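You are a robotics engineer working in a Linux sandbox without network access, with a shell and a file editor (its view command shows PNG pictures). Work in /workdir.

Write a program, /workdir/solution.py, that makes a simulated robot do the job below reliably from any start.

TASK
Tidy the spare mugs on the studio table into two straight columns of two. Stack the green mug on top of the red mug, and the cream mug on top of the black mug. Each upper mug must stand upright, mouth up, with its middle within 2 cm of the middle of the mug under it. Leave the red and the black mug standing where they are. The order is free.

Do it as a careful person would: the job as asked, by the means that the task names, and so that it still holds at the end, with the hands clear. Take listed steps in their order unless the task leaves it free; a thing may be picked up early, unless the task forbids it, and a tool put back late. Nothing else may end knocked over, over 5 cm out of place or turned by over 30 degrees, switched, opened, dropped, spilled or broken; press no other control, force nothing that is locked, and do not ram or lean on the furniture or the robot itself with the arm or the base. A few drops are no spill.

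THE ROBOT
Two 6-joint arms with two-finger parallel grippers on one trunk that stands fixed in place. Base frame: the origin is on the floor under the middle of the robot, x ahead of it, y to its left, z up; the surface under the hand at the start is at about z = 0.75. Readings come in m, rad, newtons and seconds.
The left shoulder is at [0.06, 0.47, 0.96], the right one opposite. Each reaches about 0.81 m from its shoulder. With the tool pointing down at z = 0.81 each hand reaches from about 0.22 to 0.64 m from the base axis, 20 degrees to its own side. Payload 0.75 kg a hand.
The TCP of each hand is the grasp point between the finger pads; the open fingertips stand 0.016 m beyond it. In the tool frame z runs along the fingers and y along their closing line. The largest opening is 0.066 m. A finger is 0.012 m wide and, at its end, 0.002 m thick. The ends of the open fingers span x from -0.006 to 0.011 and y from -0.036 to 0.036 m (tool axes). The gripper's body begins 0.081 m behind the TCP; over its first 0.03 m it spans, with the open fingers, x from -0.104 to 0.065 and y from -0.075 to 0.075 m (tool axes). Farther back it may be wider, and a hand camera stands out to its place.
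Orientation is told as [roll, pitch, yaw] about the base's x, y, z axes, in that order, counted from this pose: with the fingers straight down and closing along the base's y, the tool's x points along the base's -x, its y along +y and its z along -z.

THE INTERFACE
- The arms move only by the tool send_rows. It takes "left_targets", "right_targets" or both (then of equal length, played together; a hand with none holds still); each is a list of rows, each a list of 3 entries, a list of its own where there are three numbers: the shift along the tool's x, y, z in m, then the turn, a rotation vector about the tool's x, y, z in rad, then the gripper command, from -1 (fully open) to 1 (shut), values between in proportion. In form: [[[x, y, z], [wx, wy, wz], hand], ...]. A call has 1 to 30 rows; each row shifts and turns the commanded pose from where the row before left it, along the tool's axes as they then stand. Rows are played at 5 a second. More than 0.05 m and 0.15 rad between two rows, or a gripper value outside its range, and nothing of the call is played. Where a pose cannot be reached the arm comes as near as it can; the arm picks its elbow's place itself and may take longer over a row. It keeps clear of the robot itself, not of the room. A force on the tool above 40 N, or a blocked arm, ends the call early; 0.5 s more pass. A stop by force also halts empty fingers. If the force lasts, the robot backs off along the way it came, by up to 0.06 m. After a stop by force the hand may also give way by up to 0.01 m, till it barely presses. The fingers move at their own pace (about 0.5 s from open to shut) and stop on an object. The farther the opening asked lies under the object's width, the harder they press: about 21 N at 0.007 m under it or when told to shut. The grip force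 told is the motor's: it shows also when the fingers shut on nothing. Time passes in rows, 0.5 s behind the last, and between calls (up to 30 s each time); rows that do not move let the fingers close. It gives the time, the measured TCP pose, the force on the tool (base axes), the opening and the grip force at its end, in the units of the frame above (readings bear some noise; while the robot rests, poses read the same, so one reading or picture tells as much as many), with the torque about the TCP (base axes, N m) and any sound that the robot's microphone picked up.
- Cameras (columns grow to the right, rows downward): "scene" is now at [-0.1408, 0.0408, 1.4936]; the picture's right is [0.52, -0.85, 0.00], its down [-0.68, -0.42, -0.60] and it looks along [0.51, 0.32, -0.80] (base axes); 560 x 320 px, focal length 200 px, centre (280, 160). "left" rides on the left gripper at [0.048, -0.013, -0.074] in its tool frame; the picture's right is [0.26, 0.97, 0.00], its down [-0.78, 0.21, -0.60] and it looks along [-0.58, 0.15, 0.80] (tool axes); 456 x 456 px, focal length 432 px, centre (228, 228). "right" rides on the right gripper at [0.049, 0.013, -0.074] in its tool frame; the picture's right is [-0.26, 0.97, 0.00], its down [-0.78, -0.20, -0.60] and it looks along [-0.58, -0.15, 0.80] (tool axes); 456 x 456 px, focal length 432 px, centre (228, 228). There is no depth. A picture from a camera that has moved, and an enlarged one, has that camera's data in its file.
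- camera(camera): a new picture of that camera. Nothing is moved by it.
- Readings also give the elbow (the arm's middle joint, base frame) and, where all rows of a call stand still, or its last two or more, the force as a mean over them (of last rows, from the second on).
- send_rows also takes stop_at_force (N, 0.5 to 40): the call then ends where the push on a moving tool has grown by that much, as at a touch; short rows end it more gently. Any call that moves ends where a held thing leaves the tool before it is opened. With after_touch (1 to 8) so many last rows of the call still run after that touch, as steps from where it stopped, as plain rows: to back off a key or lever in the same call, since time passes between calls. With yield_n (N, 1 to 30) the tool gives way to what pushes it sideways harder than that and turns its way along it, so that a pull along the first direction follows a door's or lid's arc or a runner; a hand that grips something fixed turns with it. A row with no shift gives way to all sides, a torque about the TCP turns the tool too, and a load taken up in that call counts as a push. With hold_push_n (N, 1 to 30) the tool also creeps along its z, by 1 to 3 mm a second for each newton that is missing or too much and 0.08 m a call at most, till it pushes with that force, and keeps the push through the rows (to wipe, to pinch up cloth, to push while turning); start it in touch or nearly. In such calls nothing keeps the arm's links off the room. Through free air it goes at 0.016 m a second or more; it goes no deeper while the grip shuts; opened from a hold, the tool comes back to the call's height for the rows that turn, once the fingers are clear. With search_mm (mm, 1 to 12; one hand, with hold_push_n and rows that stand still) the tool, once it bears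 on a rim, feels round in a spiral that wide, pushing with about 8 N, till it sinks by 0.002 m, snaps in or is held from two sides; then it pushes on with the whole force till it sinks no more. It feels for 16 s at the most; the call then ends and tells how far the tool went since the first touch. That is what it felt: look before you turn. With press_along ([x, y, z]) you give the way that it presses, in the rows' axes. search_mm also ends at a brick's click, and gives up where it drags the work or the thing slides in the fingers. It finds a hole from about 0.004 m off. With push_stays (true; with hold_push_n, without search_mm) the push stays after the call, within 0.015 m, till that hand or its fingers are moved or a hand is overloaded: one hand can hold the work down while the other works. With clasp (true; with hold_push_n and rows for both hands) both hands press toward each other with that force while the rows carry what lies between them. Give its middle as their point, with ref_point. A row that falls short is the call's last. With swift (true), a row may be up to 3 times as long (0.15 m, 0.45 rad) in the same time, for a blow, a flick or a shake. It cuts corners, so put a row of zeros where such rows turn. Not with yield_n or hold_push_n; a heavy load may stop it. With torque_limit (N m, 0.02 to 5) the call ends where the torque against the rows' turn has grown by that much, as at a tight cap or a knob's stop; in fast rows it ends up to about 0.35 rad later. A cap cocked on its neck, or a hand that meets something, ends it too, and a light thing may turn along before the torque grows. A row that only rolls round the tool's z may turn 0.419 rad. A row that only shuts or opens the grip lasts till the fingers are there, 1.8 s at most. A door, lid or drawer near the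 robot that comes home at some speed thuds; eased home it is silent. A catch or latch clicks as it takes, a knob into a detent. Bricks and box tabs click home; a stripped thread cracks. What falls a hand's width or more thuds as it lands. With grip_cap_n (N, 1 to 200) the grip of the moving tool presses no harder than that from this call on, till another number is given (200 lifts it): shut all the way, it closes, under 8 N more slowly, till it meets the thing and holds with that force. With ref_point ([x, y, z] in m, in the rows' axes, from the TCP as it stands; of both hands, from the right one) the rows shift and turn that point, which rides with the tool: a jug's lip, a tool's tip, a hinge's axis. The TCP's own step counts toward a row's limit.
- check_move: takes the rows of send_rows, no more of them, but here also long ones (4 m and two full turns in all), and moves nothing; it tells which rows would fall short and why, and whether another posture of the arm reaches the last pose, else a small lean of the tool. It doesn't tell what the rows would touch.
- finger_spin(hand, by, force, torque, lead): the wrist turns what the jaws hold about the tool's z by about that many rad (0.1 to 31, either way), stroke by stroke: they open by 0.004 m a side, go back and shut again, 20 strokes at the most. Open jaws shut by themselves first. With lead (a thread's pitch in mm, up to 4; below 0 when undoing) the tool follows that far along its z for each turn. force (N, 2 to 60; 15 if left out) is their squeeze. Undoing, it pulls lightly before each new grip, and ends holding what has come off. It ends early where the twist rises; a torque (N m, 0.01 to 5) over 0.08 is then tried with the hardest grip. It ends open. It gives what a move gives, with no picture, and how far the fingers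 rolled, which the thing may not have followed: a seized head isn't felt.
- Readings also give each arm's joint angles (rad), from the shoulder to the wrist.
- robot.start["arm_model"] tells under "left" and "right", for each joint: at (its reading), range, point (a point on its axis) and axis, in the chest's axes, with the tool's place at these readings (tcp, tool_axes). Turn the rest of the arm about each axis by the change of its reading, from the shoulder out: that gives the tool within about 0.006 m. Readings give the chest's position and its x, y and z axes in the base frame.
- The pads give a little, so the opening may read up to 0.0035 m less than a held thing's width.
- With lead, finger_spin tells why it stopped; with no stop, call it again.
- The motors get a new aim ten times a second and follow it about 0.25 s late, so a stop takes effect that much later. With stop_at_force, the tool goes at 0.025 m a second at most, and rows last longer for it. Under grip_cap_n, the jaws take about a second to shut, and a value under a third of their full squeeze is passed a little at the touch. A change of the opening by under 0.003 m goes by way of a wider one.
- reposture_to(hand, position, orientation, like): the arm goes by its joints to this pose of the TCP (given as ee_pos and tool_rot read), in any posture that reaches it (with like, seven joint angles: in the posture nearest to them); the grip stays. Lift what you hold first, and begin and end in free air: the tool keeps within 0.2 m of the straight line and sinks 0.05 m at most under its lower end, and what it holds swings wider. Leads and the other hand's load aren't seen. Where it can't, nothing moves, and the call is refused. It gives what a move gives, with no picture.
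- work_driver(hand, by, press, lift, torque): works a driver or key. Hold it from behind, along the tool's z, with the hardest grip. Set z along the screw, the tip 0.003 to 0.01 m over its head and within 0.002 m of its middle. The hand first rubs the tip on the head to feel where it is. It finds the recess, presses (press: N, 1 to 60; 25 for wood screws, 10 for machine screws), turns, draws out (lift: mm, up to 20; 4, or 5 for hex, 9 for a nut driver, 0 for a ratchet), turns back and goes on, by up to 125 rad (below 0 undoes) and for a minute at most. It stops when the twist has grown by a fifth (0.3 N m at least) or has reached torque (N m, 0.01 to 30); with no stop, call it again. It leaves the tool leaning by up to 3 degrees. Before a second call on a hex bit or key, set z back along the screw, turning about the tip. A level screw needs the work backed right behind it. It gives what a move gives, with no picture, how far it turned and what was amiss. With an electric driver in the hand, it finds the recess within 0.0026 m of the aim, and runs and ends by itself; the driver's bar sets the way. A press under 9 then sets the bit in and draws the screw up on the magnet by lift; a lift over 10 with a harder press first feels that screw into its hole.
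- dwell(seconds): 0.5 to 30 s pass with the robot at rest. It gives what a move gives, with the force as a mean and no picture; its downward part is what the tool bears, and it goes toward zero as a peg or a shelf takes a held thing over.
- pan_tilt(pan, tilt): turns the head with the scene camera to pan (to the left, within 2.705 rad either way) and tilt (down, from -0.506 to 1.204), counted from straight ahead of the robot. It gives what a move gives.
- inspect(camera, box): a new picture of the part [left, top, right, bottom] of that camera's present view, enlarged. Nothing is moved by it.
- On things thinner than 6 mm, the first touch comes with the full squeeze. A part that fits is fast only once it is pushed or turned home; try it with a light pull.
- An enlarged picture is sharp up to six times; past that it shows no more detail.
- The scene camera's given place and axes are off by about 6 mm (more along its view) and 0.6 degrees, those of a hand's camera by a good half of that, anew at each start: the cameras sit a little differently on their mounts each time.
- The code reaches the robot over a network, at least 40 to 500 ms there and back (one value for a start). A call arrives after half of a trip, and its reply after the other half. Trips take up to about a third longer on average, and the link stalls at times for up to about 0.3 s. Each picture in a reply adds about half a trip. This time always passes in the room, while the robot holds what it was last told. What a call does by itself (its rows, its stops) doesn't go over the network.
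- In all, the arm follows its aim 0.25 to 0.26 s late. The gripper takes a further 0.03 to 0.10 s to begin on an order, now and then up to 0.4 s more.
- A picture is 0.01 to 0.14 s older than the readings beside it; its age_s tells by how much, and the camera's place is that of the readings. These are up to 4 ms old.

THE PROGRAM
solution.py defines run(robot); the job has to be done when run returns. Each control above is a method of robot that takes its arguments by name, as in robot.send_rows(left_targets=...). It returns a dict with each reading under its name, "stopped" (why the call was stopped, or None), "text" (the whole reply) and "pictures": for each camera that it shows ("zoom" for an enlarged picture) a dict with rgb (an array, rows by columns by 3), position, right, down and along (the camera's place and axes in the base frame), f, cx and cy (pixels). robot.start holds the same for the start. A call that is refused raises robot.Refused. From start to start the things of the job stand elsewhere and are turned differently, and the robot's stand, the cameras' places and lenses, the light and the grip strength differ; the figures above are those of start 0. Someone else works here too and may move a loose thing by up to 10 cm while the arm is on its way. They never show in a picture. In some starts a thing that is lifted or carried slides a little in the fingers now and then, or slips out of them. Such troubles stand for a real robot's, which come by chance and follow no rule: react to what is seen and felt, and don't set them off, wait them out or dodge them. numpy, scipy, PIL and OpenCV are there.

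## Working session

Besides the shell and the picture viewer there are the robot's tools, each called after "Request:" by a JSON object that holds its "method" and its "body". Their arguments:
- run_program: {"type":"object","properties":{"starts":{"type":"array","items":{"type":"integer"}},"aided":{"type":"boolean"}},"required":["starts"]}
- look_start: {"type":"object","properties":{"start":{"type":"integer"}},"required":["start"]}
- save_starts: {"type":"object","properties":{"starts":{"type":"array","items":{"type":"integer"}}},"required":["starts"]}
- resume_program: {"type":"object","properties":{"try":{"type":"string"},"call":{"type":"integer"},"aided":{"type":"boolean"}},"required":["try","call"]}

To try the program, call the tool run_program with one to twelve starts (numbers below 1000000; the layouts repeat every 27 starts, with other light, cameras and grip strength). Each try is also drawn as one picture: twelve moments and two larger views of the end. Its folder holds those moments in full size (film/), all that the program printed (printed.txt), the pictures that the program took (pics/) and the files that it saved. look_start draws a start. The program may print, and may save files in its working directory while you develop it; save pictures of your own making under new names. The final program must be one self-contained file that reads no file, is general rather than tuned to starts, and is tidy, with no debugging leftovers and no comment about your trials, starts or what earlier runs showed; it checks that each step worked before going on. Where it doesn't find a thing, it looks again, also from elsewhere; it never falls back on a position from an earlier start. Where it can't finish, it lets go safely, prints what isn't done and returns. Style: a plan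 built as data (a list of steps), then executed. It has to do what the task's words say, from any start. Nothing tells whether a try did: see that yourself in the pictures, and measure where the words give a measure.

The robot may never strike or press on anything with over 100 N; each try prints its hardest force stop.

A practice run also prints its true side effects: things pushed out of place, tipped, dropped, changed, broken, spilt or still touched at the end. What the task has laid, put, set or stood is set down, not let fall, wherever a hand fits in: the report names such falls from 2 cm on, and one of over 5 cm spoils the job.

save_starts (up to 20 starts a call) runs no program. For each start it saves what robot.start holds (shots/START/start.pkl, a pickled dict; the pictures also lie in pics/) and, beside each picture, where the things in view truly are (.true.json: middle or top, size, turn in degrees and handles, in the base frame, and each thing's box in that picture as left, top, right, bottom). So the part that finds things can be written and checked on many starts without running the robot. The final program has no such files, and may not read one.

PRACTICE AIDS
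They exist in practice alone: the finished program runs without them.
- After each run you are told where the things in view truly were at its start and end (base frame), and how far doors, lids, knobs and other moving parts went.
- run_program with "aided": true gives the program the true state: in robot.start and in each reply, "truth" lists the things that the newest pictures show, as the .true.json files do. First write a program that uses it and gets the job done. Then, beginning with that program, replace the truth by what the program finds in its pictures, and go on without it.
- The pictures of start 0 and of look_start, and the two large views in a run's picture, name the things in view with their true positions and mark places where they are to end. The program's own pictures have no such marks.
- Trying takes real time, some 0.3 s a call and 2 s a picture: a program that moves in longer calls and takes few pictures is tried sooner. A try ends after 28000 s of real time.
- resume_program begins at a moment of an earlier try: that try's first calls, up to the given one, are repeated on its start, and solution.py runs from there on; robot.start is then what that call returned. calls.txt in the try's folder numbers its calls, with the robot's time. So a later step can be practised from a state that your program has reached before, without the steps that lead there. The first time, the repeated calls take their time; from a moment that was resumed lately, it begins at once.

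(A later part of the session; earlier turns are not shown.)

Request:
{"method": "run_program", "body": {"starts": [2000,2001,2002,2003,2004,2005,2006,2007,2008,2009,2010,2011]}}

```text
start 2000: the program ran to its end; ended at 156 s after 97 calls; force stops 0; side effects: none; picture: runs/035_start2000/film.png
truly, at the start (base frame, m): mug middle [0.387, 0.394, 0.797], turned -90.0 degrees; mug middle [0.315, 0.174, 0.797], turned 114.0 degrees; mug middle [0.323, -0.36, 0.797], turned -90.0 degrees; mug middle [0.351, -0.083, 0.797], turned 159.0 degrees; guest boom swivel middle [0.504, 0.221, 0.847], turned to -0.0 degrees (shut 0.0, open 40.0); host boom swivel middle [0.514, -0.137, 0.847], turned to -0.0 degrees (shut 0.0, open 40.0); index card middle [0.53, 0.05, 0.75], its own corners [[0.489, 0.111, 0.75], [0.495, -0.015, 0.75], [0.571, -0.011, 0.75], [0.565, 0.115, 0.75]], 100% lying open; sticky notes middle [0.53, 0.335, 0.755], turned -84.0 degrees; binder clip middle [0.51, -0.24, 0.758], turned -70.0 degrees
truly, at the end (base frame, m): mug middle [0.317, 0.175, 0.889], turned 106.0 degrees; mug middle [0.315, 0.174, 0.797], turned 114.0 degrees; mug middle [0.352, -0.082, 0.889], turned 154.0 degrees; mug middle [0.351, -0.083, 0.797], turned 159.0 degrees; guest fader middle [0.34, -0.585, 0.788], slid to 0.06 (shut 0.0, open 0.06); guest mute button middle [0.372, -0.585, 0.783], slid to -0.0 (shut 0.0, open 0.002); guest gain knob middle [0.413, -0.585, 0.789], turned to 135.0 degrees (shut 0.0, open 270.0); host mute button middle [0.372, -0.635, 0.783], slid to -0.0 (shut 0.0, open 0.002); host gain knob middle [0.413, -0.635, 0.789], turned to 135.0 degrees (shut 0.0, open 270.0); highlighter middle [0.502, 0.469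, 0.758], turned 8.0 degrees; memory card middle [0.491, -0.447, 0.751], turned -78.0 degrees; highlighter cap middle [0.496, 0.516, 0.759], turned 8.0 degrees; guest boom swivel middle [0.504, 0.221, 0.847], turned to -0.0 degrees (shut 0.0, open 40.0); memory card middle [0.496, -0.402, 0.751], turned -98.0 degrees; dial middle [0.38, 0.68, 0.798], turned to 0.0 degrees (shut 0.0, open 355.0); recording console cord middle [0.504, -0.534, 0.758]
truly, parts that move: guest boom swivel turns from 0 (shut) to 40 (open) degrees: -0 at the start, -0 to -0 on the way, -0 at the end; host boom swivel turns from 0 (shut) to 40 (open) degrees: -0 at the start, -0 to -0 on the way, -0 at the end; dial turns from 0 (shut) to 355 (open) degrees: 0 at the start, 0 to 0 on the way, 0 at the end; guest gain knob turns from 0 (shut) to 270 (open) degrees: 135 at the start, 135 to 135 on the way, 135 at the end; host fader slides from 0 (shut) to 60 (open) mm: 60 at the start, 60 to 60 on the way, 60 at the end; host gain knob turns from 0 (shut) to 270 (open) degrees: 135 at the start, 135 to 135 on the way, 135 at the end; music fader slides from 0 (shut) to 60 (open) mm: 0 at the start, 0 to 0 on the way, 0 at the end; jingle button slides from 0 (shut) to 2 (open) mm: -0 at the start, -0 to -0 on the way, -0 at the end
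green on red: done
cream on black: done

start 2001: the program ran to its end; ended at 157 s after 121 calls; force stops 0; side effects: none; picture: runs/035_start2001/film.png
truly, at the start (base frame, m): mug middle [0.389, 0.298, 0.797], turned -90.0 degrees; mug middle [0.284, 0.144, 0.797], turned 153.0 degrees; mug middle [0.294, -0.179, 0.797], turned -90.0 degrees; mug middle [0.295, 0.002, 0.797], turned 82.0 degrees; guest boom swivel middle [0.504, 0.221, 0.847], turned to -0.0 degrees (shut 0.0, open 40.0); host boom swivel middle [0.514, -0.137, 0.847], turned to -0.0 degrees (shut 0.0, open 40.0); sticky notes middle [0.53, 0.335, 0.755], turned -84.0 degrees; index card middle [0.53, 0.05, 0.75], its own corners [[0.489, 0.111, 0.75], [0.495, -0.016, 0.75], [0.571, -0.012, 0.75], [0.565, 0.115, 0.75]], 100% lying open; binder clip middle [0.51, -0.24, 0.758], turned -70.0 degrees; highlighter middle [0.502, 0.469, 0.758], turned 8.0 degrees; guest boom arm middle [0.76, 0.266, 0.948], turned to -0.0 degrees (shut 0.0, open 45.0); marker pen middle [0.56, 0.46, 0.758], turned -5.0 degrees
truly, at the end (base frame, m): mug middle [0.285, 0.145, 0.889], turned 148.0 degrees; mug middle [0.284, 0.144, 0.797], turned 153.0 degrees; mug middle [0.299, 0.001, 0.889], turned 72.0 degrees; mug middle [0.296, 0.002, 0.797], turned 82.0 degrees; guest fader middle [0.34, -0.585, 0.788], slid to 0.06 (shut 0.0, open 0.06); guest mute button middle [0.372, -0.585, 0.783], slid to -0.0 (shut 0.0, open 0.002); guest gain knob middle [0.413, -0.585, 0.789], turned to 135.0 degrees (shut 0.0, open 270.0); host fader middle [0.34, -0.635, 0.788], slid to 0.06 (shut 0.0, open 0.06); host mute button middle [0.372, -0.635, 0.783], slid to -0.0 (shut 0.0, open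 0.002); host gain knob middle [0.413, -0.635, 0.789], turned to 135.0 degrees (shut 0.0, open 270.0); memory card middle [0.491, -0.447, 0.751], turned -78.0 degrees; memory card middle [0.496, -0.402, 0.751], turned -98.0 degrees; highlighter middle [0.502, 0.469, 0.758], turned 8.0 degrees; highlighter cap middle [0.496, 0.516, 0.759], turned 8.0 degrees; guest boom swivel middle [0.504, 0.221, 0.847], turned to -0.0 degrees (shut 0.0, open 40.0); dial middle [0.38, 0.68, 0.798], turned to 0.0 degrees (shut 0.0, open 355.0)
truly, parts that move: guest boom swivel turns from 0 (shut) to 40 (open) degrees: -0 at the start, -0 to -0 on the way, -0 at the end; host boom swivel turns from 0 (shut) to 40 (open) degrees: -0 at the start, -0 to -0 on the way, -0 at the end; guest boom arm turns from 0 (shut) to 45 (open) degrees: -0 at the start, -0 to -0 on the way, -0 at the end; dial turns from 0 (shut) to 355 (open) degrees: 0 at the start, 0 to 0 on the way, 0 at the end; guest fader slides from 0 (shut) to 60 (open) mm: 60 at the start, 60 to 60 on the way, 60 at the end; guest mute button slides from 0 (shut) to 2 (open) mm: -0 at the start, -0 to -0 on the way, -0 at the end; guest gain knob turns from 0 (shut) to 270 (open) degrees: 135 at the start, 135 to 135 on the way, 135 at the end; host fader slides from 0 (shut) to 60 (open) mm: 60 at the start, 60 to 60 on the way, 60 at the end
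green on red: done
cream on black: done

start 2002: the program ran to its end; ended at 204 s after 124 calls; force stops 0; side effects: none; picture: runs/035_start2002/film.png
truly, at the start (base frame, m): mug middle [0.412, 0.257, 0.797], turned -90.0 degrees; mug middle [0.391, 0.081, 0.797], turned 32.0 degrees; mug middle [0.41, -0.363, 0.797], turned -90.0 degrees; mug middle [0.266, -0.136, 0.797], turned 153.0 degrees; guest boom swivel middle [0.504, 0.171, 0.847], turned to -0.0 degrees (shut 0.0, open 40.0); index card middle [0.53, 0.0, 0.75], its own corners [[0.489, 0.061, 0.75], [0.495, -0.066, 0.75], [0.571, -0.062, 0.75], [0.565, 0.065, 0.75]], 100% lying open; host boom swivel middle [0.514, -0.187, 0.847], turned to -0.0 degrees (shut 0.0, open 40.0); sticky notes middle [0.53, 0.285, 0.755], turned -84.0 degrees; binder clip middle [0.51, -0.29, 0.758], turned -70.0 degrees; highlighter middle [0.502, 0.419, 0.758], turned 8.0 degrees
truly, at the end (base frame, m): mug middle [0.39, 0.082, 0.889], turned 35.0 degrees; mug middle [0.39, 0.081, 0.797], turned 32.0 degrees; mug middle [0.265, -0.139, 0.889], turned 163.0 degrees; mug middle [0.266, -0.136, 0.797], turned 153.0 degrees; guest fader middle [0.34, -0.635, 0.788], slid to 0.06 (shut 0.0, open 0.06); dial middle [0.38, 0.63, 0.798], turned to 0.0 degrees (shut 0.0, open 355.0); guest mute button middle [0.372, -0.635, 0.783], slid to -0.0 (shut 0.0, open 0.002); guest gain knob middle [0.413, -0.635, 0.789], turned to 135.0 degrees (shut 0.0, open 270.0); memory card middle [0.496, -0.452, 0.751], turned -98.0 degrees; memory card middle [0.491, -0.497, 0.751], turned -78.0 degrees; highlighter cap middle [0.496, 0.466, 0.759], turned 8.0 degrees; highlighter middle [0.502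, 0.419, 0.758], turned 8.0 degrees; kitchen timer middle [0.38, 0.63, 0.767], turned -80.0 degrees; host fader middle [0.34, -0.685, 0.788], slid to 0.06 (shut 0.0, open 0.06); host gain knob middle [0.413, -0.685, 0.789], turned to 135.0 degrees (shut 0.0, open 270.0); sponge middle [0.51, 0.55, 0.766]
truly, parts that move: guest boom swivel turns from 0 (shut) to 40 (open) degrees: -0 at the start, -0 to -0 on the way, -0 at the end; host boom swivel turns from 0 (shut) to 40 (open) degrees: -0 at the start, -0 to -0 on the way, -0 at the end; dial turns from 0 (shut) to 355 (open) degrees: 0 at the start, 0 to 0 on the way, 0 at the end; host fader slides from 0 (shut) to 60 (open) mm: 60 at the start, 60 to 60 on the way, 60 at the end; host gain knob turns from 0 (shut) to 270 (open) degrees: 135 at the start, 135 to 135 on the way, 135 at the end; guest gain knob turns from 0 (shut) to 270 (open) degrees: 135 at the start, 135 to 135 on the way, 135 at the end; guest boom arm turns from 0 (shut) to 45 (open) degrees: -0 at the start, -0 to -0 on the way, -0 at the end; host boom arm turns from 0 (shut) to 45 (open) degrees: -0 at the start, -0 to -0 on the way, -0 at the end
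green on red: done
cream on black: done

start 2003: the program ran to its end; ended at 534 s after 290 calls; force stops 0; side effects: none; picture: runs/035_start2003/film.png
truly, at the start (base frame, m): mug middle [0.301, 0.241, 0.797], turned -90.0 degrees; mug middle [0.29, 0.086, 0.797], turned -13.0 degrees; mug middle [0.23, -0.115, 0.797], turned -90.0 degrees; mug middle [0.335, -0.041, 0.797], turned 92.0 degrees; host boom swivel middle [0.464, -0.137, 0.847], turned to -0.0 degrees (shut 0.0, open 40.0); index card middle [0.48, 0.05, 0.75], its own corners [[0.439, 0.111, 0.75], [0.445, -0.015, 0.75], [0.521, -0.011, 0.75], [0.515, 0.115, 0.75]], 100% lying open; binder clip middle [0.46, -0.24, 0.758], turned -70.0 degrees; guest boom swivel middle [0.454, 0.221, 0.847], turned to -0.0 degrees (shut 0.0, open 40.0); host boom arm middle [0.716, -0.155, 0.939], turned to -0.0 degrees (shut 0.0, open 45.0); pen middle [0.53, -0.31, 0.755], turned -86.0 degrees; memory card middle [0.446, -0.402, 0.751], turned -98.0 degrees
truly, at the end (base frame, m): mug middle [0.291, 0.094, 0.889], turned 14.0 degrees; mug middle [0.29, 0.086, 0.797], turned -13.0 degrees; mug middle [0.33, -0.042, 0.889], turned 109.0 degrees; mug middle [0.335, -0.041, 0.797], turned 92.0 degrees; guest gain knob middle [0.363, -0.585, 0.789], turned to 135.0 degrees (shut 0.0, open 270.0); guest fader middle [0.29, -0.585, 0.788], slid to 0.06 (shut 0.0, open 0.06); guest mute button middle [0.322, -0.585, 0.783], slid to -0.0 (shut 0.0, open 0.002); memory card middle [0.441, -0.447, 0.751], turned -78.0 degrees; host gain knob middle [0.363, -0.635, 0.789], turned to 135.0 degrees (shut 0.0, open 270.0); host fader middle [0.29, -0.635, 0.788], slid to 0.06 (shut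 0.0, open 0.06); memory card middle [0.446, -0.402, 0.751], turned -98.0 degrees; host mute button middle [0.322, -0.635, 0.783], slid to -0.0 (shut 0.0, open 0.002); highlighter middle [0.452, 0.469, 0.758], turned 8.0 degrees; guest boom swivel middle [0.454, 0.221, 0.847], turned to -0.0 degrees (shut 0.0, open 40.0); recording console cord middle [0.454, -0.534, 0.758]; highlighter cap middle [0.446, 0.516, 0.759], turned 8.0 degrees
truly, parts that move: host boom swivel turns from 0 (shut) to 40 (open) degrees: -0 at the start, -0 to -0 on the way, -0 at the end; guest boom swivel turns from 0 (shut) to 40 (open) degrees: -0 at the start, -0 to -0 on the way, -0 at the end; host boom arm turns from 0 (shut) to 45 (open) degrees: -0 at the start, -0 to -0 on the way, -0 at the end; dial turns from 0 (shut) to 355 (open) degrees: 0 at the start, 0 to 0 on the way, 0 at the end; guest gain knob turns from 0 (shut) to 270 (open) degrees: 135 at the start, 135 to 135 on the way, 135 at the end; guest fader slides from 0 (shut) to 60 (open) mm: 60 at the start, 60 to 60 on the way, 60 at the end; guest mute button slides from 0 (shut) to 2 (open) mm: -0 at the start, -0 to -0 on the way, -0 at the end; host gain knob turns from 0 (shut) to 270 (open) degrees: 135 at the start, 135 to 135 on the way, 135 at the end
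Setback: the fingers do not hold the mug's wall.
Setback: the black mug is not where it was.
Setback: the black mug is not where it was.
Setback: the black mug is not where it was.
Setback: the black mug is not where it was.
Setback: the black mug is not where it was.
green on red: done
cream on black: done

start 2004: the program ran to its end; ended at 159 s after 99 calls; force stops 0; side effects: none; picture: runs/035_start2004/film.png
truly, at the start (base frame, m): mug middle [0.298, 0.37, 0.797], turned -90.0 degrees; mug middle [0.364, 0.08, 0.797], turned -111.0 degrees; mug middle [0.338, -0.263, 0.797], turned -90.0 degrees; mug middle [0.365, -0.091, 0.797], turned 55.0 degrees; guest boom swivel middle [0.454, 0.171, 0.847], turned to -0.0 degrees (shut 0.0, open 40.0); host boom swivel middle [0.464, -0.187, 0.847], turned to -0.0 degrees (shut 0.0, open 40.0); index card middle [0.48, 0.0, 0.75], its own corners [[0.439, 0.061, 0.75], [0.445, -0.065, 0.75], [0.521, -0.062, 0.75], [0.515, 0.065, 0.75]], 100% lying open; sticky notes middle [0.48, 0.285, 0.755], turned -84.0 degrees; binder clip middle [0.46, -0.29, 0.758], turned -70.0 degrees; highlighter middle [0.452, 0.419, 0.758], turned 8.0 degrees; guest boom arm middle [0.71, 0.216, 0.948], turned to -0.0 degrees (shut 0.0, open 45.0); host boom arm middle [0.716, -0.205, 0.939], turned to -0.0 degrees (shut 0.0, open 45.0); marker pen middle [0.51, 0.41, 0.758], turned -5.0 degrees; pen middle [0.53, -0.36, 0.755], turned -86.0 degrees; highlighter cap middle [0.446, 0.466, 0.759], turned 8.0 degrees; marker pen cap middle [0.515, 0.457, 0.759], turned -5.0 degrees
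truly, at the end (base frame, m): mug middle [0.36, 0.082, 0.889], turned -124.0 degrees; mug middle [0.364, 0.08, 0.797], turned -111.0 degrees; mug middle [0.366, -0.091, 0.889], turned 54.0 degrees; mug middle [0.365, -0.091, 0.797], turned 55.0 degrees; dial middle [0.33, 0.63, 0.798], turned to 0.0 degrees (shut 0.0, open 355.0); highlighter cap middle [0.446, 0.466, 0.759], turned 8.0 degrees; memory card middle [0.446, -0.452, 0.751], turned -98.0 degrees; memory card middle [0.441, -0.497, 0.751], turned -78.0 degrees; highlighter middle [0.452, 0.419, 0.758], turned 8.0 degrees; guest gain knob middle [0.363, -0.635, 0.789], turned to 135.0 degrees (shut 0.0, open 270.0); guest fader middle [0.29, -0.635, 0.788], slid to 0.06 (shut 0.0, open 0.06); guest mute button middle [0.322, -0.635, 0.783], slid to -0.0 (shut 0.0, open 0.002); sponge middle [0.46, 0.55, 0.766]; kitchen timer middle [0.33, 0.63, 0.767], turned -80.0 degrees; binder clip middle [0.46, -0.29, 0.758], turned -70.0 degrees; recording console cord middle [0.454, -0.584, 0.758]
truly, parts that move: guest boom swivel turns from 0 (shut) to 40 (open) degrees: -0 at the start, -0 to -0 on the way, -0 at the end; host boom swivel turns from 0 (shut) to 40 (open) degrees: -0 at the start, -0 to -0 on the way, -0 at the end; guest boom arm turns from 0 (shut) to 45 (open) degrees: -0 at the start, -0 to -0 on the way, -0 at the end; host boom arm turns from 0 (shut) to 45 (open) degrees: -0 at the start, -0 to -0 on the way, -0 at the end; dial turns from 0 (shut) to 355 (open) degrees: 0 at the start, 0 to 0 on the way, 0 at the end; guest gain knob turns from 0 (shut) to 270 (open) degrees: 135 at the start, 135 to 135 on the way, 135 at the end; guest fader slides from 0 (shut) to 60 (open) mm: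 60 at the start, 60 to 60 on the way, 60 at the end; guest mute button slides from 0 (shut) to 2 (open) mm: -0 at the start, -0 to -0 on the way, -0 at the end
green on red: done
cream on black: done

start 2005: the program ran to its end; ended at 200 s after 148 calls; force stops 0; side effects: none; picture: runs/035_start2005/film.png
truly, at the start (base frame, m): mug middle [0.417, 0.252, 0.797], turned -90.0 degrees; mug middle [0.28, 0.187, 0.797], turned 164.0 degrees; mug middle [0.289, -0.219, 0.797], turned -90.0 degrees; mug middle [0.439, 0.027, 0.797], turned -15.0 degrees; guest boom swivel middle [0.554, 0.271, 0.847], turned to -0.0 degrees (shut 0.0, open 40.0); host boom swivel middle [0.564, -0.087, 0.847], turned to -0.0 degrees (shut 0.0, open 40.0); sticky notes middle [0.58, 0.385, 0.755], turned -84.0 degrees; highlighter middle [0.552, 0.519, 0.758], turned 8.0 degrees; binder clip middle [0.56, -0.19, 0.758], turned -70.0 degrees; index card middle [0.58, 0.1, 0.75], its own corners [[0.539, 0.161, 0.75], [0.545, 0.035, 0.75], [0.621, 0.039, 0.75], [0.615, 0.165, 0.75]], 100% lying open; marker pen middle [0.61, 0.51, 0.758], turned -5.0 degrees; guest boom arm middle [0.81, 0.316, 0.948], turned to -0.0 degrees (shut 0.0, open 45.0); highlighter cap middle [0.546, 0.566, 0.759], turned 8.0 degrees
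truly, at the end (base frame, m): mug middle [0.282, 0.191, 0.889], turned 150.0 degrees; mug middle [0.28, 0.187, 0.797], turned 164.0 degrees; mug middle [0.439, 0.036, 0.889], turned 15.0 degrees; mug middle [0.44, 0.027, 0.797], turned -15.0 degrees; guest fader middle [0.39, -0.535, 0.788], slid to 0.06 (shut 0.0, open 0.06); guest mute button middle [0.422, -0.535, 0.783], slid to -0.0 (shut 0.0, open 0.002); host fader middle [0.39, -0.585, 0.788], slid to 0.06 (shut 0.0, open 0.06); guest gain knob middle [0.463, -0.535, 0.789], turned to 135.0 degrees (shut 0.0, open 270.0); host mute button middle [0.422, -0.585, 0.783], slid to -0.0 (shut 0.0, open 0.002); music fader middle [0.33, -0.635, 0.788], slid to 0.0 (shut 0.0, open 0.06); host gain knob middle [0.463, -0.585, 0.789], turned to 135.0 degrees (shut 0.0, open 270.0); jingle button middle [0.422, -0.635, 0.783], slid to -0.0 (shut 0.0, open 0.002); guest boom swivel middle [0.554, 0.271, 0.847], turned to -0.0 degrees (shut 0.0, open 40.0); memory card middle [0.541, -0.397, 0.751], turned -78.0 degrees; recording console cord middle [0.554, -0.484, 0.758]; headphone volume knob middle [0.4, -0.7, 0.789], turned to 135.0 degrees (shut 0.0, open 270.0)
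truly, parts that move: guest boom swivel turns from 0 (shut) to 40 (open) degrees: -0 at the start, -0 to -0 on the way, -0 at the end; host boom swivel turns from 0 (shut) to 40 (open) degrees: -0 at the start, -0 to -0 on the way, -0 at the end; guest boom arm turns from 0 (shut) to 45 (open) degrees: -0 at the start, -0 to -0 on the way, -0 at the end; dial turns from 0 (shut) to 355 (open) degrees: 0 at the start, 0 to 0 on the way, 0 at the end; music fader slides from 0 (shut) to 60 (open) mm: 0 at the start, 0 to 0 on the way, 0 at the end; host gain knob turns from 0 (shut) to 270 (open) degrees: 135 at the start, 135 to 135 on the way, 135 at the end; headphone volume knob turns from 0 (shut) to 270 (open) degrees: 135 at the start, 135 to 135 on the way, 135 at the end; guest fader slides from 0 (shut) to 60 (open) mm: 60 at the start, 60 to 60 on the way, 60 at the end
green on red: done
cream on black: done

start 2006: the program ran to its end; ended at 376 s after 233 calls; force stops 0; side effects: sticky notes was pushed out of place; picture: runs/035_start2006/film.png
truly, at the start (base frame, m): mug middle [0.46, 0.258, 0.797], turned -90.0 degrees; mug middle [0.467, 0.103, 0.797], turned -76.0 degrees; mug middle [0.286, -0.218, 0.797], turned -90.0 degrees; mug middle [0.41, -0.096, 0.797], turned 179.0 degrees; host boom swivel middle [0.564, -0.187, 0.847], turned to -0.0 degrees (shut 0.0, open 40.0); guest boom swivel middle [0.554, 0.171, 0.847], turned to -0.0 degrees (shut 0.0, open 40.0); binder clip middle [0.56, -0.29, 0.758], turned -70.0 degrees; index card middle [0.58, 0.0, 0.75], its own corners [[0.539, 0.061, 0.75], [0.545, -0.066, 0.75], [0.621, -0.062, 0.75], [0.615, 0.065, 0.75]], 100% lying open; sticky notes middle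 [0.58, 0.285, 0.755], turned -84.0 degrees
truly, at the end (base frame, m): mug middle [0.467, 0.1, 0.889], turned -75.0 degrees; mug middle [0.467, 0.1, 0.797], turned -76.0 degrees; mug middle [0.41, -0.097, 0.889], turned -178.0 degrees; mug middle [0.41, -0.096, 0.797], turned 179.0 degrees; guest fader middle [0.39, -0.635, 0.788], slid to 0.06 (shut 0.0, open 0.06); dial middle [0.43, 0.63, 0.798], turned to 0.0 degrees (shut 0.0, open 355.0); guest mute button middle [0.422, -0.635, 0.783], slid to -0.0 (shut 0.0, open 0.002); guest gain knob middle [0.463, -0.635, 0.789], turned to 135.0 degrees (shut 0.0, open 270.0); host fader middle [0.39, -0.685, 0.788], slid to 0.06 (shut 0.0, open 0.06); kitchen timer middle [0.43, 0.63, 0.767], turned -80.0 degrees; memory card middle [0.546, -0.452, 0.751], turned -98.0 degrees; memory card middle [0.541, -0.497, 0.751], turned -78.0 degrees; host mute button middle [0.422, -0.685, 0.783], slid to -0.0 (shut 0.0, open 0.002); highlighter middle [0.546, 0.448, 0.758], turned -8.0 degrees; host gain knob middle [0.463, -0.685, 0.789], turned to 135.0 degrees (shut 0.0, open 270.0); highlighter cap middle [0.554, 0.495, 0.759], turned -8.0 degrees
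truly, parts that move: host boom swivel turns from 0 (shut) to 40 (open) degrees: -0 at the start, -0 to -0 on the way, -0 at the end; guest boom swivel turns from 0 (shut) to 40 (open) degrees: -0 at the start, -0 to -0 on the way, -0 at the end; dial turns from 0 (shut) to 355 (open) degrees: 0 at the start, 0 to 0 on the way, 0 at the end; guest fader slides from 0 (shut) to 60 (open) mm: 60 at the start, 60 to 60 on the way, 60 at the end; guest mute button slides from 0 (shut) to 2 (open) mm: -0 at the start, -0 to -0 on the way, -0 at the end; guest gain knob turns from 0 (shut) to 270 (open) degrees: 135 at the start, 135 to 135 on the way, 135 at the end; host fader slides from 0 (shut) to 60 (open) mm: 60 at the start, 60 to 60 on the way, 60 at the end; host mute button slides from 0 (shut) to 2 (open) mm: -0 at the start, -0 to -0 on the way, -0 at the end
Setback: the fingers do not hold the mug's wall.
Setback: the green mug is no longer at the fingers.
green on red: done
cream on black: done

start 2007: the program ran to its end; ended at 203 s after 138 calls; force stops 0; side effects: none; picture: runs/035_start2007/film.png
truly, at the start (base frame, m): mug middle [0.301, 0.316, 0.797], turned -90.0 degrees; mug middle [0.364, 0.128, 0.797], turned -131.0 degrees; mug middle [0.353, -0.308, 0.797], turned -90.0 degrees; mug middle [0.261, -0.127, 0.797], turned 179.0 degrees; host boom swivel middle [0.464, -0.137, 0.847], turned to -0.0 degrees (shut 0.0, open 40.0); guest boom swivel middle [0.454, 0.221, 0.847], turned to -0.0 degrees (shut 0.0, open 40.0); binder clip middle [0.46, -0.24, 0.758], turned -70.0 degrees; index card middle [0.48, 0.05, 0.75], its own corners [[0.439, 0.111, 0.75], [0.445, -0.015, 0.75], [0.521, -0.011, 0.75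], [0.515, 0.115, 0.75]], 100% lying open; sticky notes middle [0.48, 0.335, 0.755], turned -84.0 degrees; pen middle [0.53, -0.31, 0.755], turned -86.0 degrees; host boom arm middle [0.716, -0.155, 0.939], turned to -0.0 degrees (shut 0.0, open 45.0); memory card middle [0.446, -0.402, 0.751], turned -98.0 degrees; guest boom arm middle [0.71, 0.266, 0.948], turned to -0.0 degrees (shut 0.0, open 45.0); highlighter middle [0.452, 0.469, 0.758], turned 8.0 degrees; memory card middle [0.441, -0.447, 0.751], turned -78.0 degrees; marker pen middle [0.51, 0.46, 0.758], turned -5.0 degrees
truly, at the end (base frame, m): mug middle [0.363, 0.13, 0.889], turned -136.0 degrees; mug middle [0.364, 0.128, 0.797], turned -131.0 degrees; mug middle [0.261, -0.13, 0.889], turned -171.0 degrees; mug middle [0.261, -0.127, 0.797], turned 178.0 degrees; guest fader middle [0.29, -0.585, 0.788], slid to 0.06 (shut 0.0, open 0.06); guest gain knob middle [0.363, -0.585, 0.789], turned to 135.0 degrees (shut 0.0, open 270.0); guest mute button middle [0.322, -0.585, 0.783], slid to -0.0 (shut 0.0, open 0.002); highlighter middle [0.452, 0.469, 0.758], turned 8.0 degrees; memory card middle [0.441, -0.447, 0.751], turned -78.0 degrees; highlighter cap middle [0.446, 0.516, 0.759], turned 8.0 degrees; guest boom swivel middle [0.454, 0.221, 0.847], turned to -0.0 degrees (shut 0.0, open 40.0); memory card middle [0.446, -0.402, 0.751], turned -98.0 degrees; host fader middle [0.29, -0.635, 0.788], slid to 0.06 (shut 0.0, open 0.06); host gain knob middle [0.363, -0.635, 0.789], turned to 135.0 degrees (shut 0.0, open 270.0); host mute button middle [0.322, -0.635, 0.783], slid to -0.0 (shut 0.0, open 0.002); recording console cord middle [0.454, -0.534, 0.758]
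truly, parts that move: host boom swivel turns from 0 (shut) to 40 (open) degrees: -0 at the start, -0 to -0 on the way, -0 at the end; guest boom swivel turns from 0 (shut) to 40 (open) degrees: -0 at the start, -0 to -0 on the way, -0 at the end; host boom arm turns from 0 (shut) to 45 (open) degrees: -0 at the start, -0 to -0 on the way, -0 at the end; guest boom arm turns from 0 (shut) to 45 (open) degrees: -0 at the start, -0 to -0 on the way, -0 at the end; dial turns from 0 (shut) to 355 (open) degrees: 0 at the start, 0 to 0 on the way, 0 at the end; guest gain knob turns from 0 (shut) to 270 (open) degrees: 135 at the start, 135 to 135 on the way, 135 at the end; guest fader slides from 0 (shut) to 60 (open) mm: 60 at the start, 60 to 60 on the way, 60 at the end; host gain knob turns from 0 (shut) to 270 (open) degrees: 135 at the start, 135 to 135 on the way, 135 at the end
Setback: the fingers do not hold the mug's wall.
Setback: the cream mug is no longer at the fingers.
green on red: done
cream on black: done

start 2008: the program ran to its end; ended at 199 s after 118 calls; force stops 0; side effects: none; picture: runs/035_start2008/film.png
truly, at the start (base frame, m): mug middle [0.381, 0.208, 0.797], turned -90.0 degrees; mug middle [0.267, 0.065, 0.797], turned -96.0 degrees; mug middle [0.265, -0.321, 0.797], turned -90.0 degrees; mug middle [0.322, -0.121, 0.797], turned 163.0 degrees; guest boom swivel middle [0.454, 0.171, 0.847], turned to -0.0 degrees (shut 0.0, open 40.0); host boom swivel middle [0.464, -0.187, 0.847], turned to -0.0 degrees (shut 0.0, open 40.0); index card middle [0.48, 0.0, 0.75], its own corners [[0.439, 0.061, 0.75], [0.445, -0.065, 0.75], [0.521, -0.061, 0.75], [0.515, 0.065, 0.75]], 100% lying open; binder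 clip middle [0.46, -0.29, 0.758], turned -70.0 degrees; sticky notes middle [0.48, 0.285, 0.755], turned -84.0 degrees
truly, at the end (base frame, m): mug middle [0.265, 0.065, 0.889], turned -101.0 degrees; mug middle [0.267, 0.065, 0.797], turned -96.0 degrees; mug middle [0.322, -0.121, 0.889], turned 164.0 degrees; mug middle [0.322, -0.121, 0.797], turned 163.0 degrees; dial middle [0.33, 0.63, 0.798], turned to 0.0 degrees (shut 0.0, open 355.0); highlighter cap middle [0.446, 0.466, 0.759], turned 8.0 degrees; memory card middle [0.446, -0.452, 0.751], turned -98.0 degrees; highlighter middle [0.452, 0.419, 0.758], turned 8.0 degrees; memory card middle [0.441, -0.497, 0.751], turned -78.0 degrees; guest fader middle [0.29, -0.635, 0.788], slid to 0.06 (shut 0.0, open 0.06); guest gain knob middle [0.363, -0.635, 0.789], turned to 135.0 degrees (shut 0.0, open 270.0); guest mute button middle [0.322, -0.635, 0.783], slid to -0.0 (shut 0.0, open 0.002); sponge middle [0.46, 0.55, 0.766]; kitchen timer middle [0.33, 0.63, 0.767], turned -80.0 degrees; binder clip middle [0.46, -0.29, 0.758], turned -70.0 degrees; recording console cord middle [0.454, -0.584, 0.758]
truly, parts that move: guest boom swivel turns from 0 (shut) to 40 (open) degrees: -0 at the start, -0 to -0 on the way, -0 at the end; host boom swivel turns from 0 (shut) to 40 (open) degrees: -0 at the start, -0 to -0 on the way, -0 at the end; dial turns from 0 (shut) to 355 (open) degrees: 0 at the start, 0 to 0 on the way, 0 at the end; guest fader slides from 0 (shut) to 60 (open) mm: 60 at the start, 60 to 60 on the way, 60 at the end; guest gain knob turns from 0 (shut) to 270 (open) degrees: 135 at the start, 135 to 135 on the way, 135 at the end; guest mute button slides from 0 (shut) to 2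 (open) mm: -0 at the start, -0 to -0 on the way, -0 at the end; guest boom arm turns from 0 (shut) to 45 (open) degrees: -0 at the start, -0 to -0 on the way, -0 at the end; host fader slides from 0 (shut) to 60 (open) mm: 60 at the start, 60 to 60 on the way, 60 at the end
Setback: the cream mug is no longer at the fingers.
green on red: done
cream on black: done

start 2009: the program ran to its end; ended at 150 s after 123 calls; force stops 0; side effects: none; picture: runs/035_start2009/film.png
truly, at the start (base frame, m): mug middle [0.425, 0.283, 0.797], turned -90.0 degrees; mug middle [0.274, 0.097, 0.797], turned -147.0 degrees; mug middle [0.284, -0.27, 0.797], turned -90.0 degrees; mug middle [0.28, -0.074, 0.797], turned 28.0 degrees; guest boom swivel middle [0.504, 0.171, 0.847], turned to -0.0 degrees (shut 0.0, open 40.0); host boom swivel middle [0.514, -0.187, 0.847], turned to -0.0 degrees (shut 0.0, open 40.0); index card middle [0.53, 0.0, 0.75], its own corners [[0.489, 0.061, 0.75], [0.495, -0.066, 0.75], [0.571, -0.062, 0.75], [0.565, 0.065, 0.75]], 100% lying open; sticky notes middle [0.53, 0.285, 0.755], turned -84.0 degrees; binder clip middle [0.51, -0.29, 0.758], turned -70.0 degrees
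truly, at the end (base frame, m): mug middle [0.272, 0.099, 0.889], turned -154.0 degrees; mug middle [0.274, 0.097, 0.797], turned -147.0 degrees; mug middle [0.279, -0.072, 0.889], turned 33.0 degrees; mug middle [0.28, -0.073, 0.797], turned 29.0 degrees; dial middle [0.38, 0.63, 0.798], turned to 0.0 degrees (shut 0.0, open 355.0); guest fader middle [0.34, -0.635, 0.788], slid to 0.06 (shut 0.0, open 0.06); guest mute button middle [0.372, -0.635, 0.783], slid to -0.0 (shut 0.0, open 0.002); guest gain knob middle [0.413, -0.635, 0.789], turned to 135.0 degrees (shut 0.0, open 270.0); highlighter cap middle [0.496, 0.466, 0.759], turned 8.0 degrees; memory card middle [0.496, -0.452, 0.751], turned -98.0 degrees; memory card middle [0.491, -0.497, 0.751], turned -78.0 degrees; kitchen timer middle [0.38, 0.63, 0.767], turned -80.0 degrees; highlighter middle [0.502, 0.419, 0.758], turned 8.0 degrees; host fader middle [0.34, -0.685, 0.788], slid to 0.06 (shut 0.0, open 0.06); sponge middle [0.51, 0.55, 0.766]; host gain knob middle [0.413, -0.685, 0.789], turned to 135.0 degrees (shut 0.0, open 270.0)
truly, parts that move: guest boom swivel turns from 0 (shut) to 40 (open) degrees: -0 at the start, -0 to -0 on the way, -0 at the end; host boom swivel turns from 0 (shut) to 40 (open) degrees: -0 at the start, -0 to -0 on the way, -0 at the end; dial turns from 0 (shut) to 355 (open) degrees: 0 at the start, 0 to 0 on the way, 0 at the end; guest gain knob turns from 0 (shut) to 270 (open) degrees: 135 at the start, 135 to 135 on the way, 135 at the end; host gain knob turns from 0 (shut) to 270 (open) degrees: 135 at the start, 135 to 135 on the way, 135 at the end; guest fader slides from 0 (shut) to 60 (open) mm: 60 at the start, 60 to 60 on the way, 60 at the end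; host fader slides from 0 (shut) to 60 (open) mm: 60 at the start, 60 to 60 on the way, 60 at the end; guest boom arm turns from 0 (shut) to 45 (open) degrees: -0 at the start, -0 to -0 on the way, -0 at the end
green on red: done
cream on black: done

start 2010: the program ran to its end; ended at 140 s after 97 calls; force stops 0; side effects: none; picture: runs/035_start2010/film.png
truly, at the start (base frame, m): mug middle [0.358, 0.278, 0.797], turned -90.0 degrees; mug middle [0.289, 0.127, 0.797], turned 88.0 degrees; mug middle [0.255, -0.325, 0.797], turned -90.0 degrees; mug middle [0.327, -0.067, 0.797], turned 114.0 degrees; guest boom swivel middle [0.454, 0.221, 0.847], turned to -0.0 degrees (shut 0.0, open 40.0); host boom swivel middle [0.464, -0.137, 0.847], turned to -0.0 degrees (shut 0.0, open 40.0); sticky notes middle [0.48, 0.335, 0.755], turned -84.0 degrees; index card middle [0.48, 0.05, 0.75], its own corners [[0.439, 0.111, 0.75], [0.445, -0.015, 0.75], [0.521, -0.011, 0.75], [0.515, 0.115, 0.75]], 100% lying open; guest boom arm middle [0.71, 0.266, 0.948], turned to -0.0 degrees (shut 0.0, open 45.0); highlighter middle [0.452, 0.469, 0.758], turned 8.0 degrees; binder clip middle [0.46, -0.24, 0.758], turned -70.0 degrees; marker pen middle [0.51, 0.46, 0.758], turned -5.0 degrees; highlighter cap middle [0.446, 0.516, 0.759], turned 8.0 degrees; marker pen cap middle [0.515, 0.507, 0.759], turned -5.0 degrees
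truly, at the end (base frame, m): mug middle [0.289, 0.127, 0.889], turned 88.0 degrees; mug middle [0.288, 0.127, 0.797], turned 88.0 degrees; mug middle [0.328, -0.066, 0.889], turned 109.0 degrees; mug middle [0.327, -0.067, 0.797], turned 114.0 degrees; guest fader middle [0.29, -0.585, 0.788], slid to 0.06 (shut 0.0, open 0.06); guest gain knob middle [0.363, -0.585, 0.789], turned to 135.0 degrees (shut 0.0, open 270.0); guest mute button middle [0.322, -0.585, 0.783], slid to -0.0 (shut 0.0, open 0.002); memory card middle [0.441, -0.447, 0.751], turned -78.0 degrees; highlighter middle [0.452, 0.469, 0.758], turned 8.0 degrees; memory card middle [0.446, -0.402, 0.751], turned -98.0 degrees; guest boom swivel middle [0.454, 0.221, 0.847], turned to -0.0 degrees (shut 0.0, open 40.0); highlighter cap middle [0.446, 0.516, 0.759], turned 8.0 degrees; host fader middle [0.29, -0.635, 0.788], slid to 0.06 (shut 0.0, open 0.06); host gain knob middle [0.363, -0.635, 0.789], turned to 135.0 degrees (shut 0.0, open 270.0); host mute button middle [0.322, -0.635, 0.783], slid to -0.0 (shut 0.0, open 0.002); recording console cord middle [0.454, -0.534, 0.758]
truly, parts that move: guest boom swivel turns from 0 (shut) to 40 (open) degrees: -0 at the start, -0 to -0 on the way, -0 at the end; host boom swivel turns from 0 (shut) to 40 (open) degrees: -0 at the start, -0 to -0 on the way, -0 at the end; guest boom arm turns from 0 (shut) to 45 (open) degrees: -0 at the start, -0 to -0 on the way, -0 at the end; dial turns from 0 (shut) to 355 (open) degrees: 0 at the start, 0 to 0 on the way, 0 at the end; guest fader slides from 0 (shut) to 60 (open) mm: 60 at the start, 60 to 60 on the way, 60 at the end; guest gain knob turns from 0 (shut) to 270 (open) degrees: 135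 at the start, 135 to 135 on the way, 135 at the end; guest mute button slides from 0 (shut) to 2 (open) mm: -0 at the start, -0 to -0 on the way, -0 at the end; host fader slides from 0 (shut) to 60 (open) mm: 60 at the start, 60 to 60 on the way, 60 at the end
green on red: done
cream on black: done

start 2011: the program ran to its end; ended at 150 s after 116 calls; force stops 0; side effects: none; picture: runs/035_start2011/film.png
truly, at the start (base frame, m): mug middle [0.315, 0.359, 0.797], turned -90.0 degrees; mug middle [0.264, 0.107, 0.797], turned 158.0 degrees; mug middle [0.278, -0.333, 0.797], turned -90.0 degrees; mug middle [0.244, -0.041, 0.797], turned -11.0 degrees; host boom swivel middle [0.464, -0.137, 0.847], turned to -0.0 degrees (shut 0.0, open 40.0); guest boom swivel middle [0.454, 0.221, 0.847], turned to -0.0 degrees (shut 0.0, open 40.0); binder clip middle [0.46, -0.24, 0.758], turned -70.0 degrees; index card middle [0.48, 0.05, 0.75], its own corners [[0.439, 0.111, 0.75], [0.445, -0.015, 0.75], [0.521, -0.011, 0.75], [0.515, 0.115, 0.75]], 100% lying open; host boom arm middle [0.716, -0.155, 0.939], turned to -0.0 degrees (shut 0.0, open 45.0); pen middle [0.53, -0.31, 0.755], turned -86.0 degrees; memory card middle [0.446, -0.402, 0.751], turned -98.0 degrees; sticky notes middle [0.48, 0.335, 0.755], turned -84.0 degrees
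truly, at the end (base frame, m): mug middle [0.264, 0.107, 0.889], turned 157.0 degrees; mug middle [0.264, 0.107, 0.797], turned 157.0 degrees; mug middle [0.244, -0.038, 0.889], turned -2.0 degrees; mug middle [0.244, -0.04, 0.797], turned -11.0 degrees; guest fader middle [0.29, -0.585, 0.788], slid to 0.06 (shut 0.0, open 0.06); guest gain knob middle [0.363, -0.585, 0.789], turned to 135.0 degrees (shut 0.0, open 270.0); guest mute button middle [0.322, -0.585, 0.783], slid to -0.0 (shut 0.0, open 0.002); memory card middle [0.441, -0.447, 0.751], turned -78.0 degrees; highlighter middle [0.452, 0.469, 0.758], turned 8.0 degrees; host fader middle [0.29, -0.635, 0.788], slid to 0.06 (shut 0.0, open 0.06); memory card middle [0.446, -0.402, 0.751], turned -98.0 degrees; host gain knob middle [0.363, -0.635, 0.789], turned to 135.0 degrees (shut 0.0, open 270.0); host mute button middle [0.322, -0.635, 0.783], slid to -0.0 (shut 0.0, open 0.002); guest boom swivel middle [0.454, 0.221, 0.847], turned to -0.0 degrees (shut 0.0, open 40.0); highlighter cap middle [0.446, 0.516, 0.759], turned 8.0 degrees; recording console cord middle [0.454, -0.534, 0.758]
truly, parts that move: host boom swivel turns from 0 (shut) to 40 (open) degrees: -0 at the start, -0 to -0 on the way, -0 at the end; guest boom swivel turns from 0 (shut) to 40 (open) degrees: -0 at the start, -0 to -0 on the way, -0 at the end; host boom arm turns from 0 (shut) to 45 (open) degrees: -0 at the start, -0 to -0 on the way, -0 at the end; dial turns from 0 (shut) to 355 (open) degrees: 0 at the start, 0 to 0 on the way, 0 at the end; guest fader slides from 0 (shut) to 60 (open) mm: 60 at the start, 60 to 60 on the way, 60 at the end; guest gain knob turns from 0 (shut) to 270 (open) degrees: 135 at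 the start, 135 to 135 on the way, 135 at the end; guest mute button slides from 0 (shut) to 2 (open) mm: -0 at the start, -0 to -0 on the way, -0 at the end; host fader slides from 0 (shut) to 60 (open) mm: 60 at the start, 60 to 60 on the way, 60 at the end
green on red: done
cream on black: done
```

```bash
cd /workdir; ls runs/035_start2006 runs/035_start2006/film; ls runs/035_start2006/pics | wc -l; ls runs/035_start2006/pics | grep png | tr '\n' ' ' | cut -c1-1800; head -5 runs/035_start2006/calls.txt
```

```text
runs/035_start2006:
calls.txt
film
film.png
pics
printed.txt
solution.py

runs/035_start2006/film:
00_0s.png
01_17s.png
02_36s.png
03_59s.png
04_80s.png
05_110s.png
06_134s.png
07_175s.png
08_211s.png
09_261s.png
10_312s.png
11_376s.png
192
000_left.png 000_right.png 000_scene.png 001_scene.png 006_scene.png 007_zoom.png 008_zoom.png 009_zoom.png 010_zoom.png 011_zoom.png 012_zoom.png 013_zoom.png 014_zoom.png 019_left.png 022_left.png 024_left.png 032_zoom.png 041_zoom.png 042_zoom.png 043_zoom.png 044_zoom.png 045_zoom.png 047_zoom.png 048_zoom.png 049_zoom.png 054_right.png 057_right.png 059_right.png 067_zoom.png 068_zoom.png 069_left.png 070_zoom.png 071_zoom.png 076_zoom.png 077_zoom.png 080_zoom.png 081_zoom.png 087_zoom.png 088_zoom.png 096_zoom.png 097_zoom.png 098_zoom.png 102_left.png 120_zoom.png 121_zoom.png 122_zoom.png 123_zoom.png 124_zoom.png 125_zoom.png 126_zoom.png 127_zoom.png 131_left.png 149_zoom.png 150_zoom.png 151_zoom.png 152_zoom.png 153_zoom.png 154_zoom.png 155_zoom.png 159_left.png 161_left.png 163_left.png 170_zoom.png 172_zoom.png 173_zoom.png 176_left.png 188_zoom.png 189_zoom.png 190_zoom.png 193_left.png 195_left.png 198_left.png 200_left.png 205_zoom.png 218_zoom.png 219_zoom.png 220_zoom.png 224_left.png 226_left.png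 229_left.png 231_left.png 237_zoom.png 238_zoom.png 239_right.png 240_zoom.png 241_zoom.png 246_zoom.png 247_zoom.png 250_zoom.png 251_zoom.png 254_zoom.png 255_zoom.png 260_zoom.png 261_zoom.png 268_zoom.png 269_zoom.png 
1 0.1 s camera
2 3.1 s send_rows
3 6.2 s send_rows
4 7.4 s pan_tilt
5 7.6 s camera
```

View /workdir/runs/035_start2006/film.png

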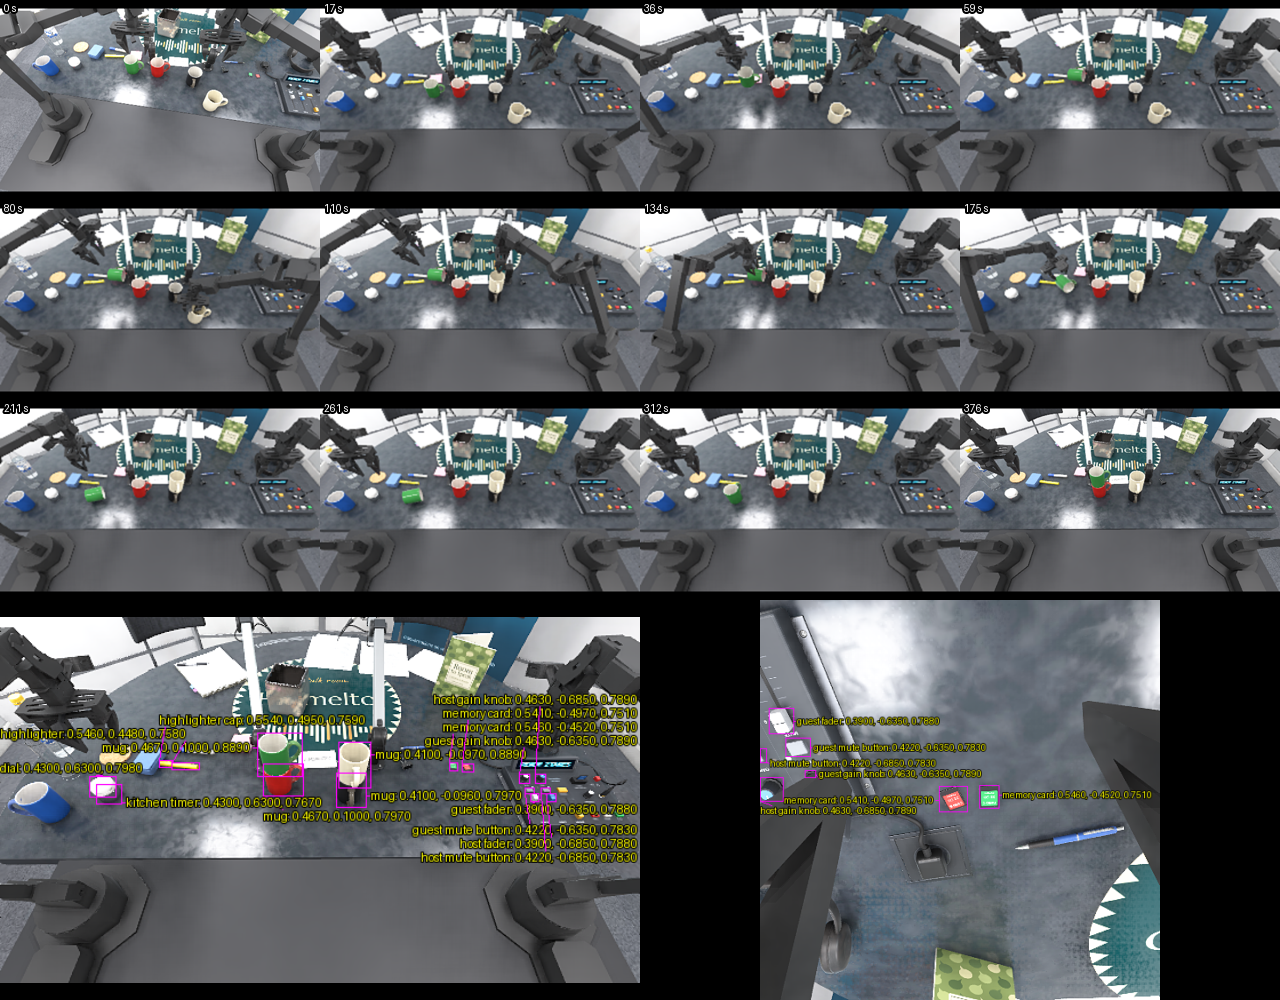

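```bash
cd /workdir && python3 - <<'EOF'
from PIL import Image
import numpy as np
d='runs/035_start2006/pics/'
def crop(n): return np.array(Image.open(d+n).convert('RGB').crop((100,60,300,175)).resize((560,320)))
def full(n): return np.array(Image.open(d+n).convert('RGB').resize((560,320)))
def sq(n):
    a=np.zeros((320,560,3),np.uint8); a[:,:320]=np.array(Image.open(d+n).convert('RGB').resize((320,320))); return a
rows=[np.concatenate([crop('007_zoom.png'),full('032_zoom.png')],1),np.concatenate([crop('042_zoom.png'),full('096_zoom.png')],1),np.concatenate([crop('121_zoom.png'),crop('150_zoom.png')],1)]
Image.fromarray(np.concatenate(rows,0)).save('view/a.png')
EOF
sed -n '20,36p' runs/035_start2006/calls.txt | tr '\n' ';'
```

```text
20 28.6 s send_rows;21 28.7 s camera;22 30.5 s send_rows;23 31.6 s send_rows;24 34.4 s send_rows;25 36.3 s send_rows;26 38.4 s send_rows;27 38.7 s inspect;28 41.3 s send_rows;29 42.3 s send_rows;30 44.6 s send_rows;31 47.4 s send_rows;32 52.4 s send_rows;33 52.6 s inspect;34 53.0 s inspect;35 53.8 s inspect;36 54.5 s inspect;
```

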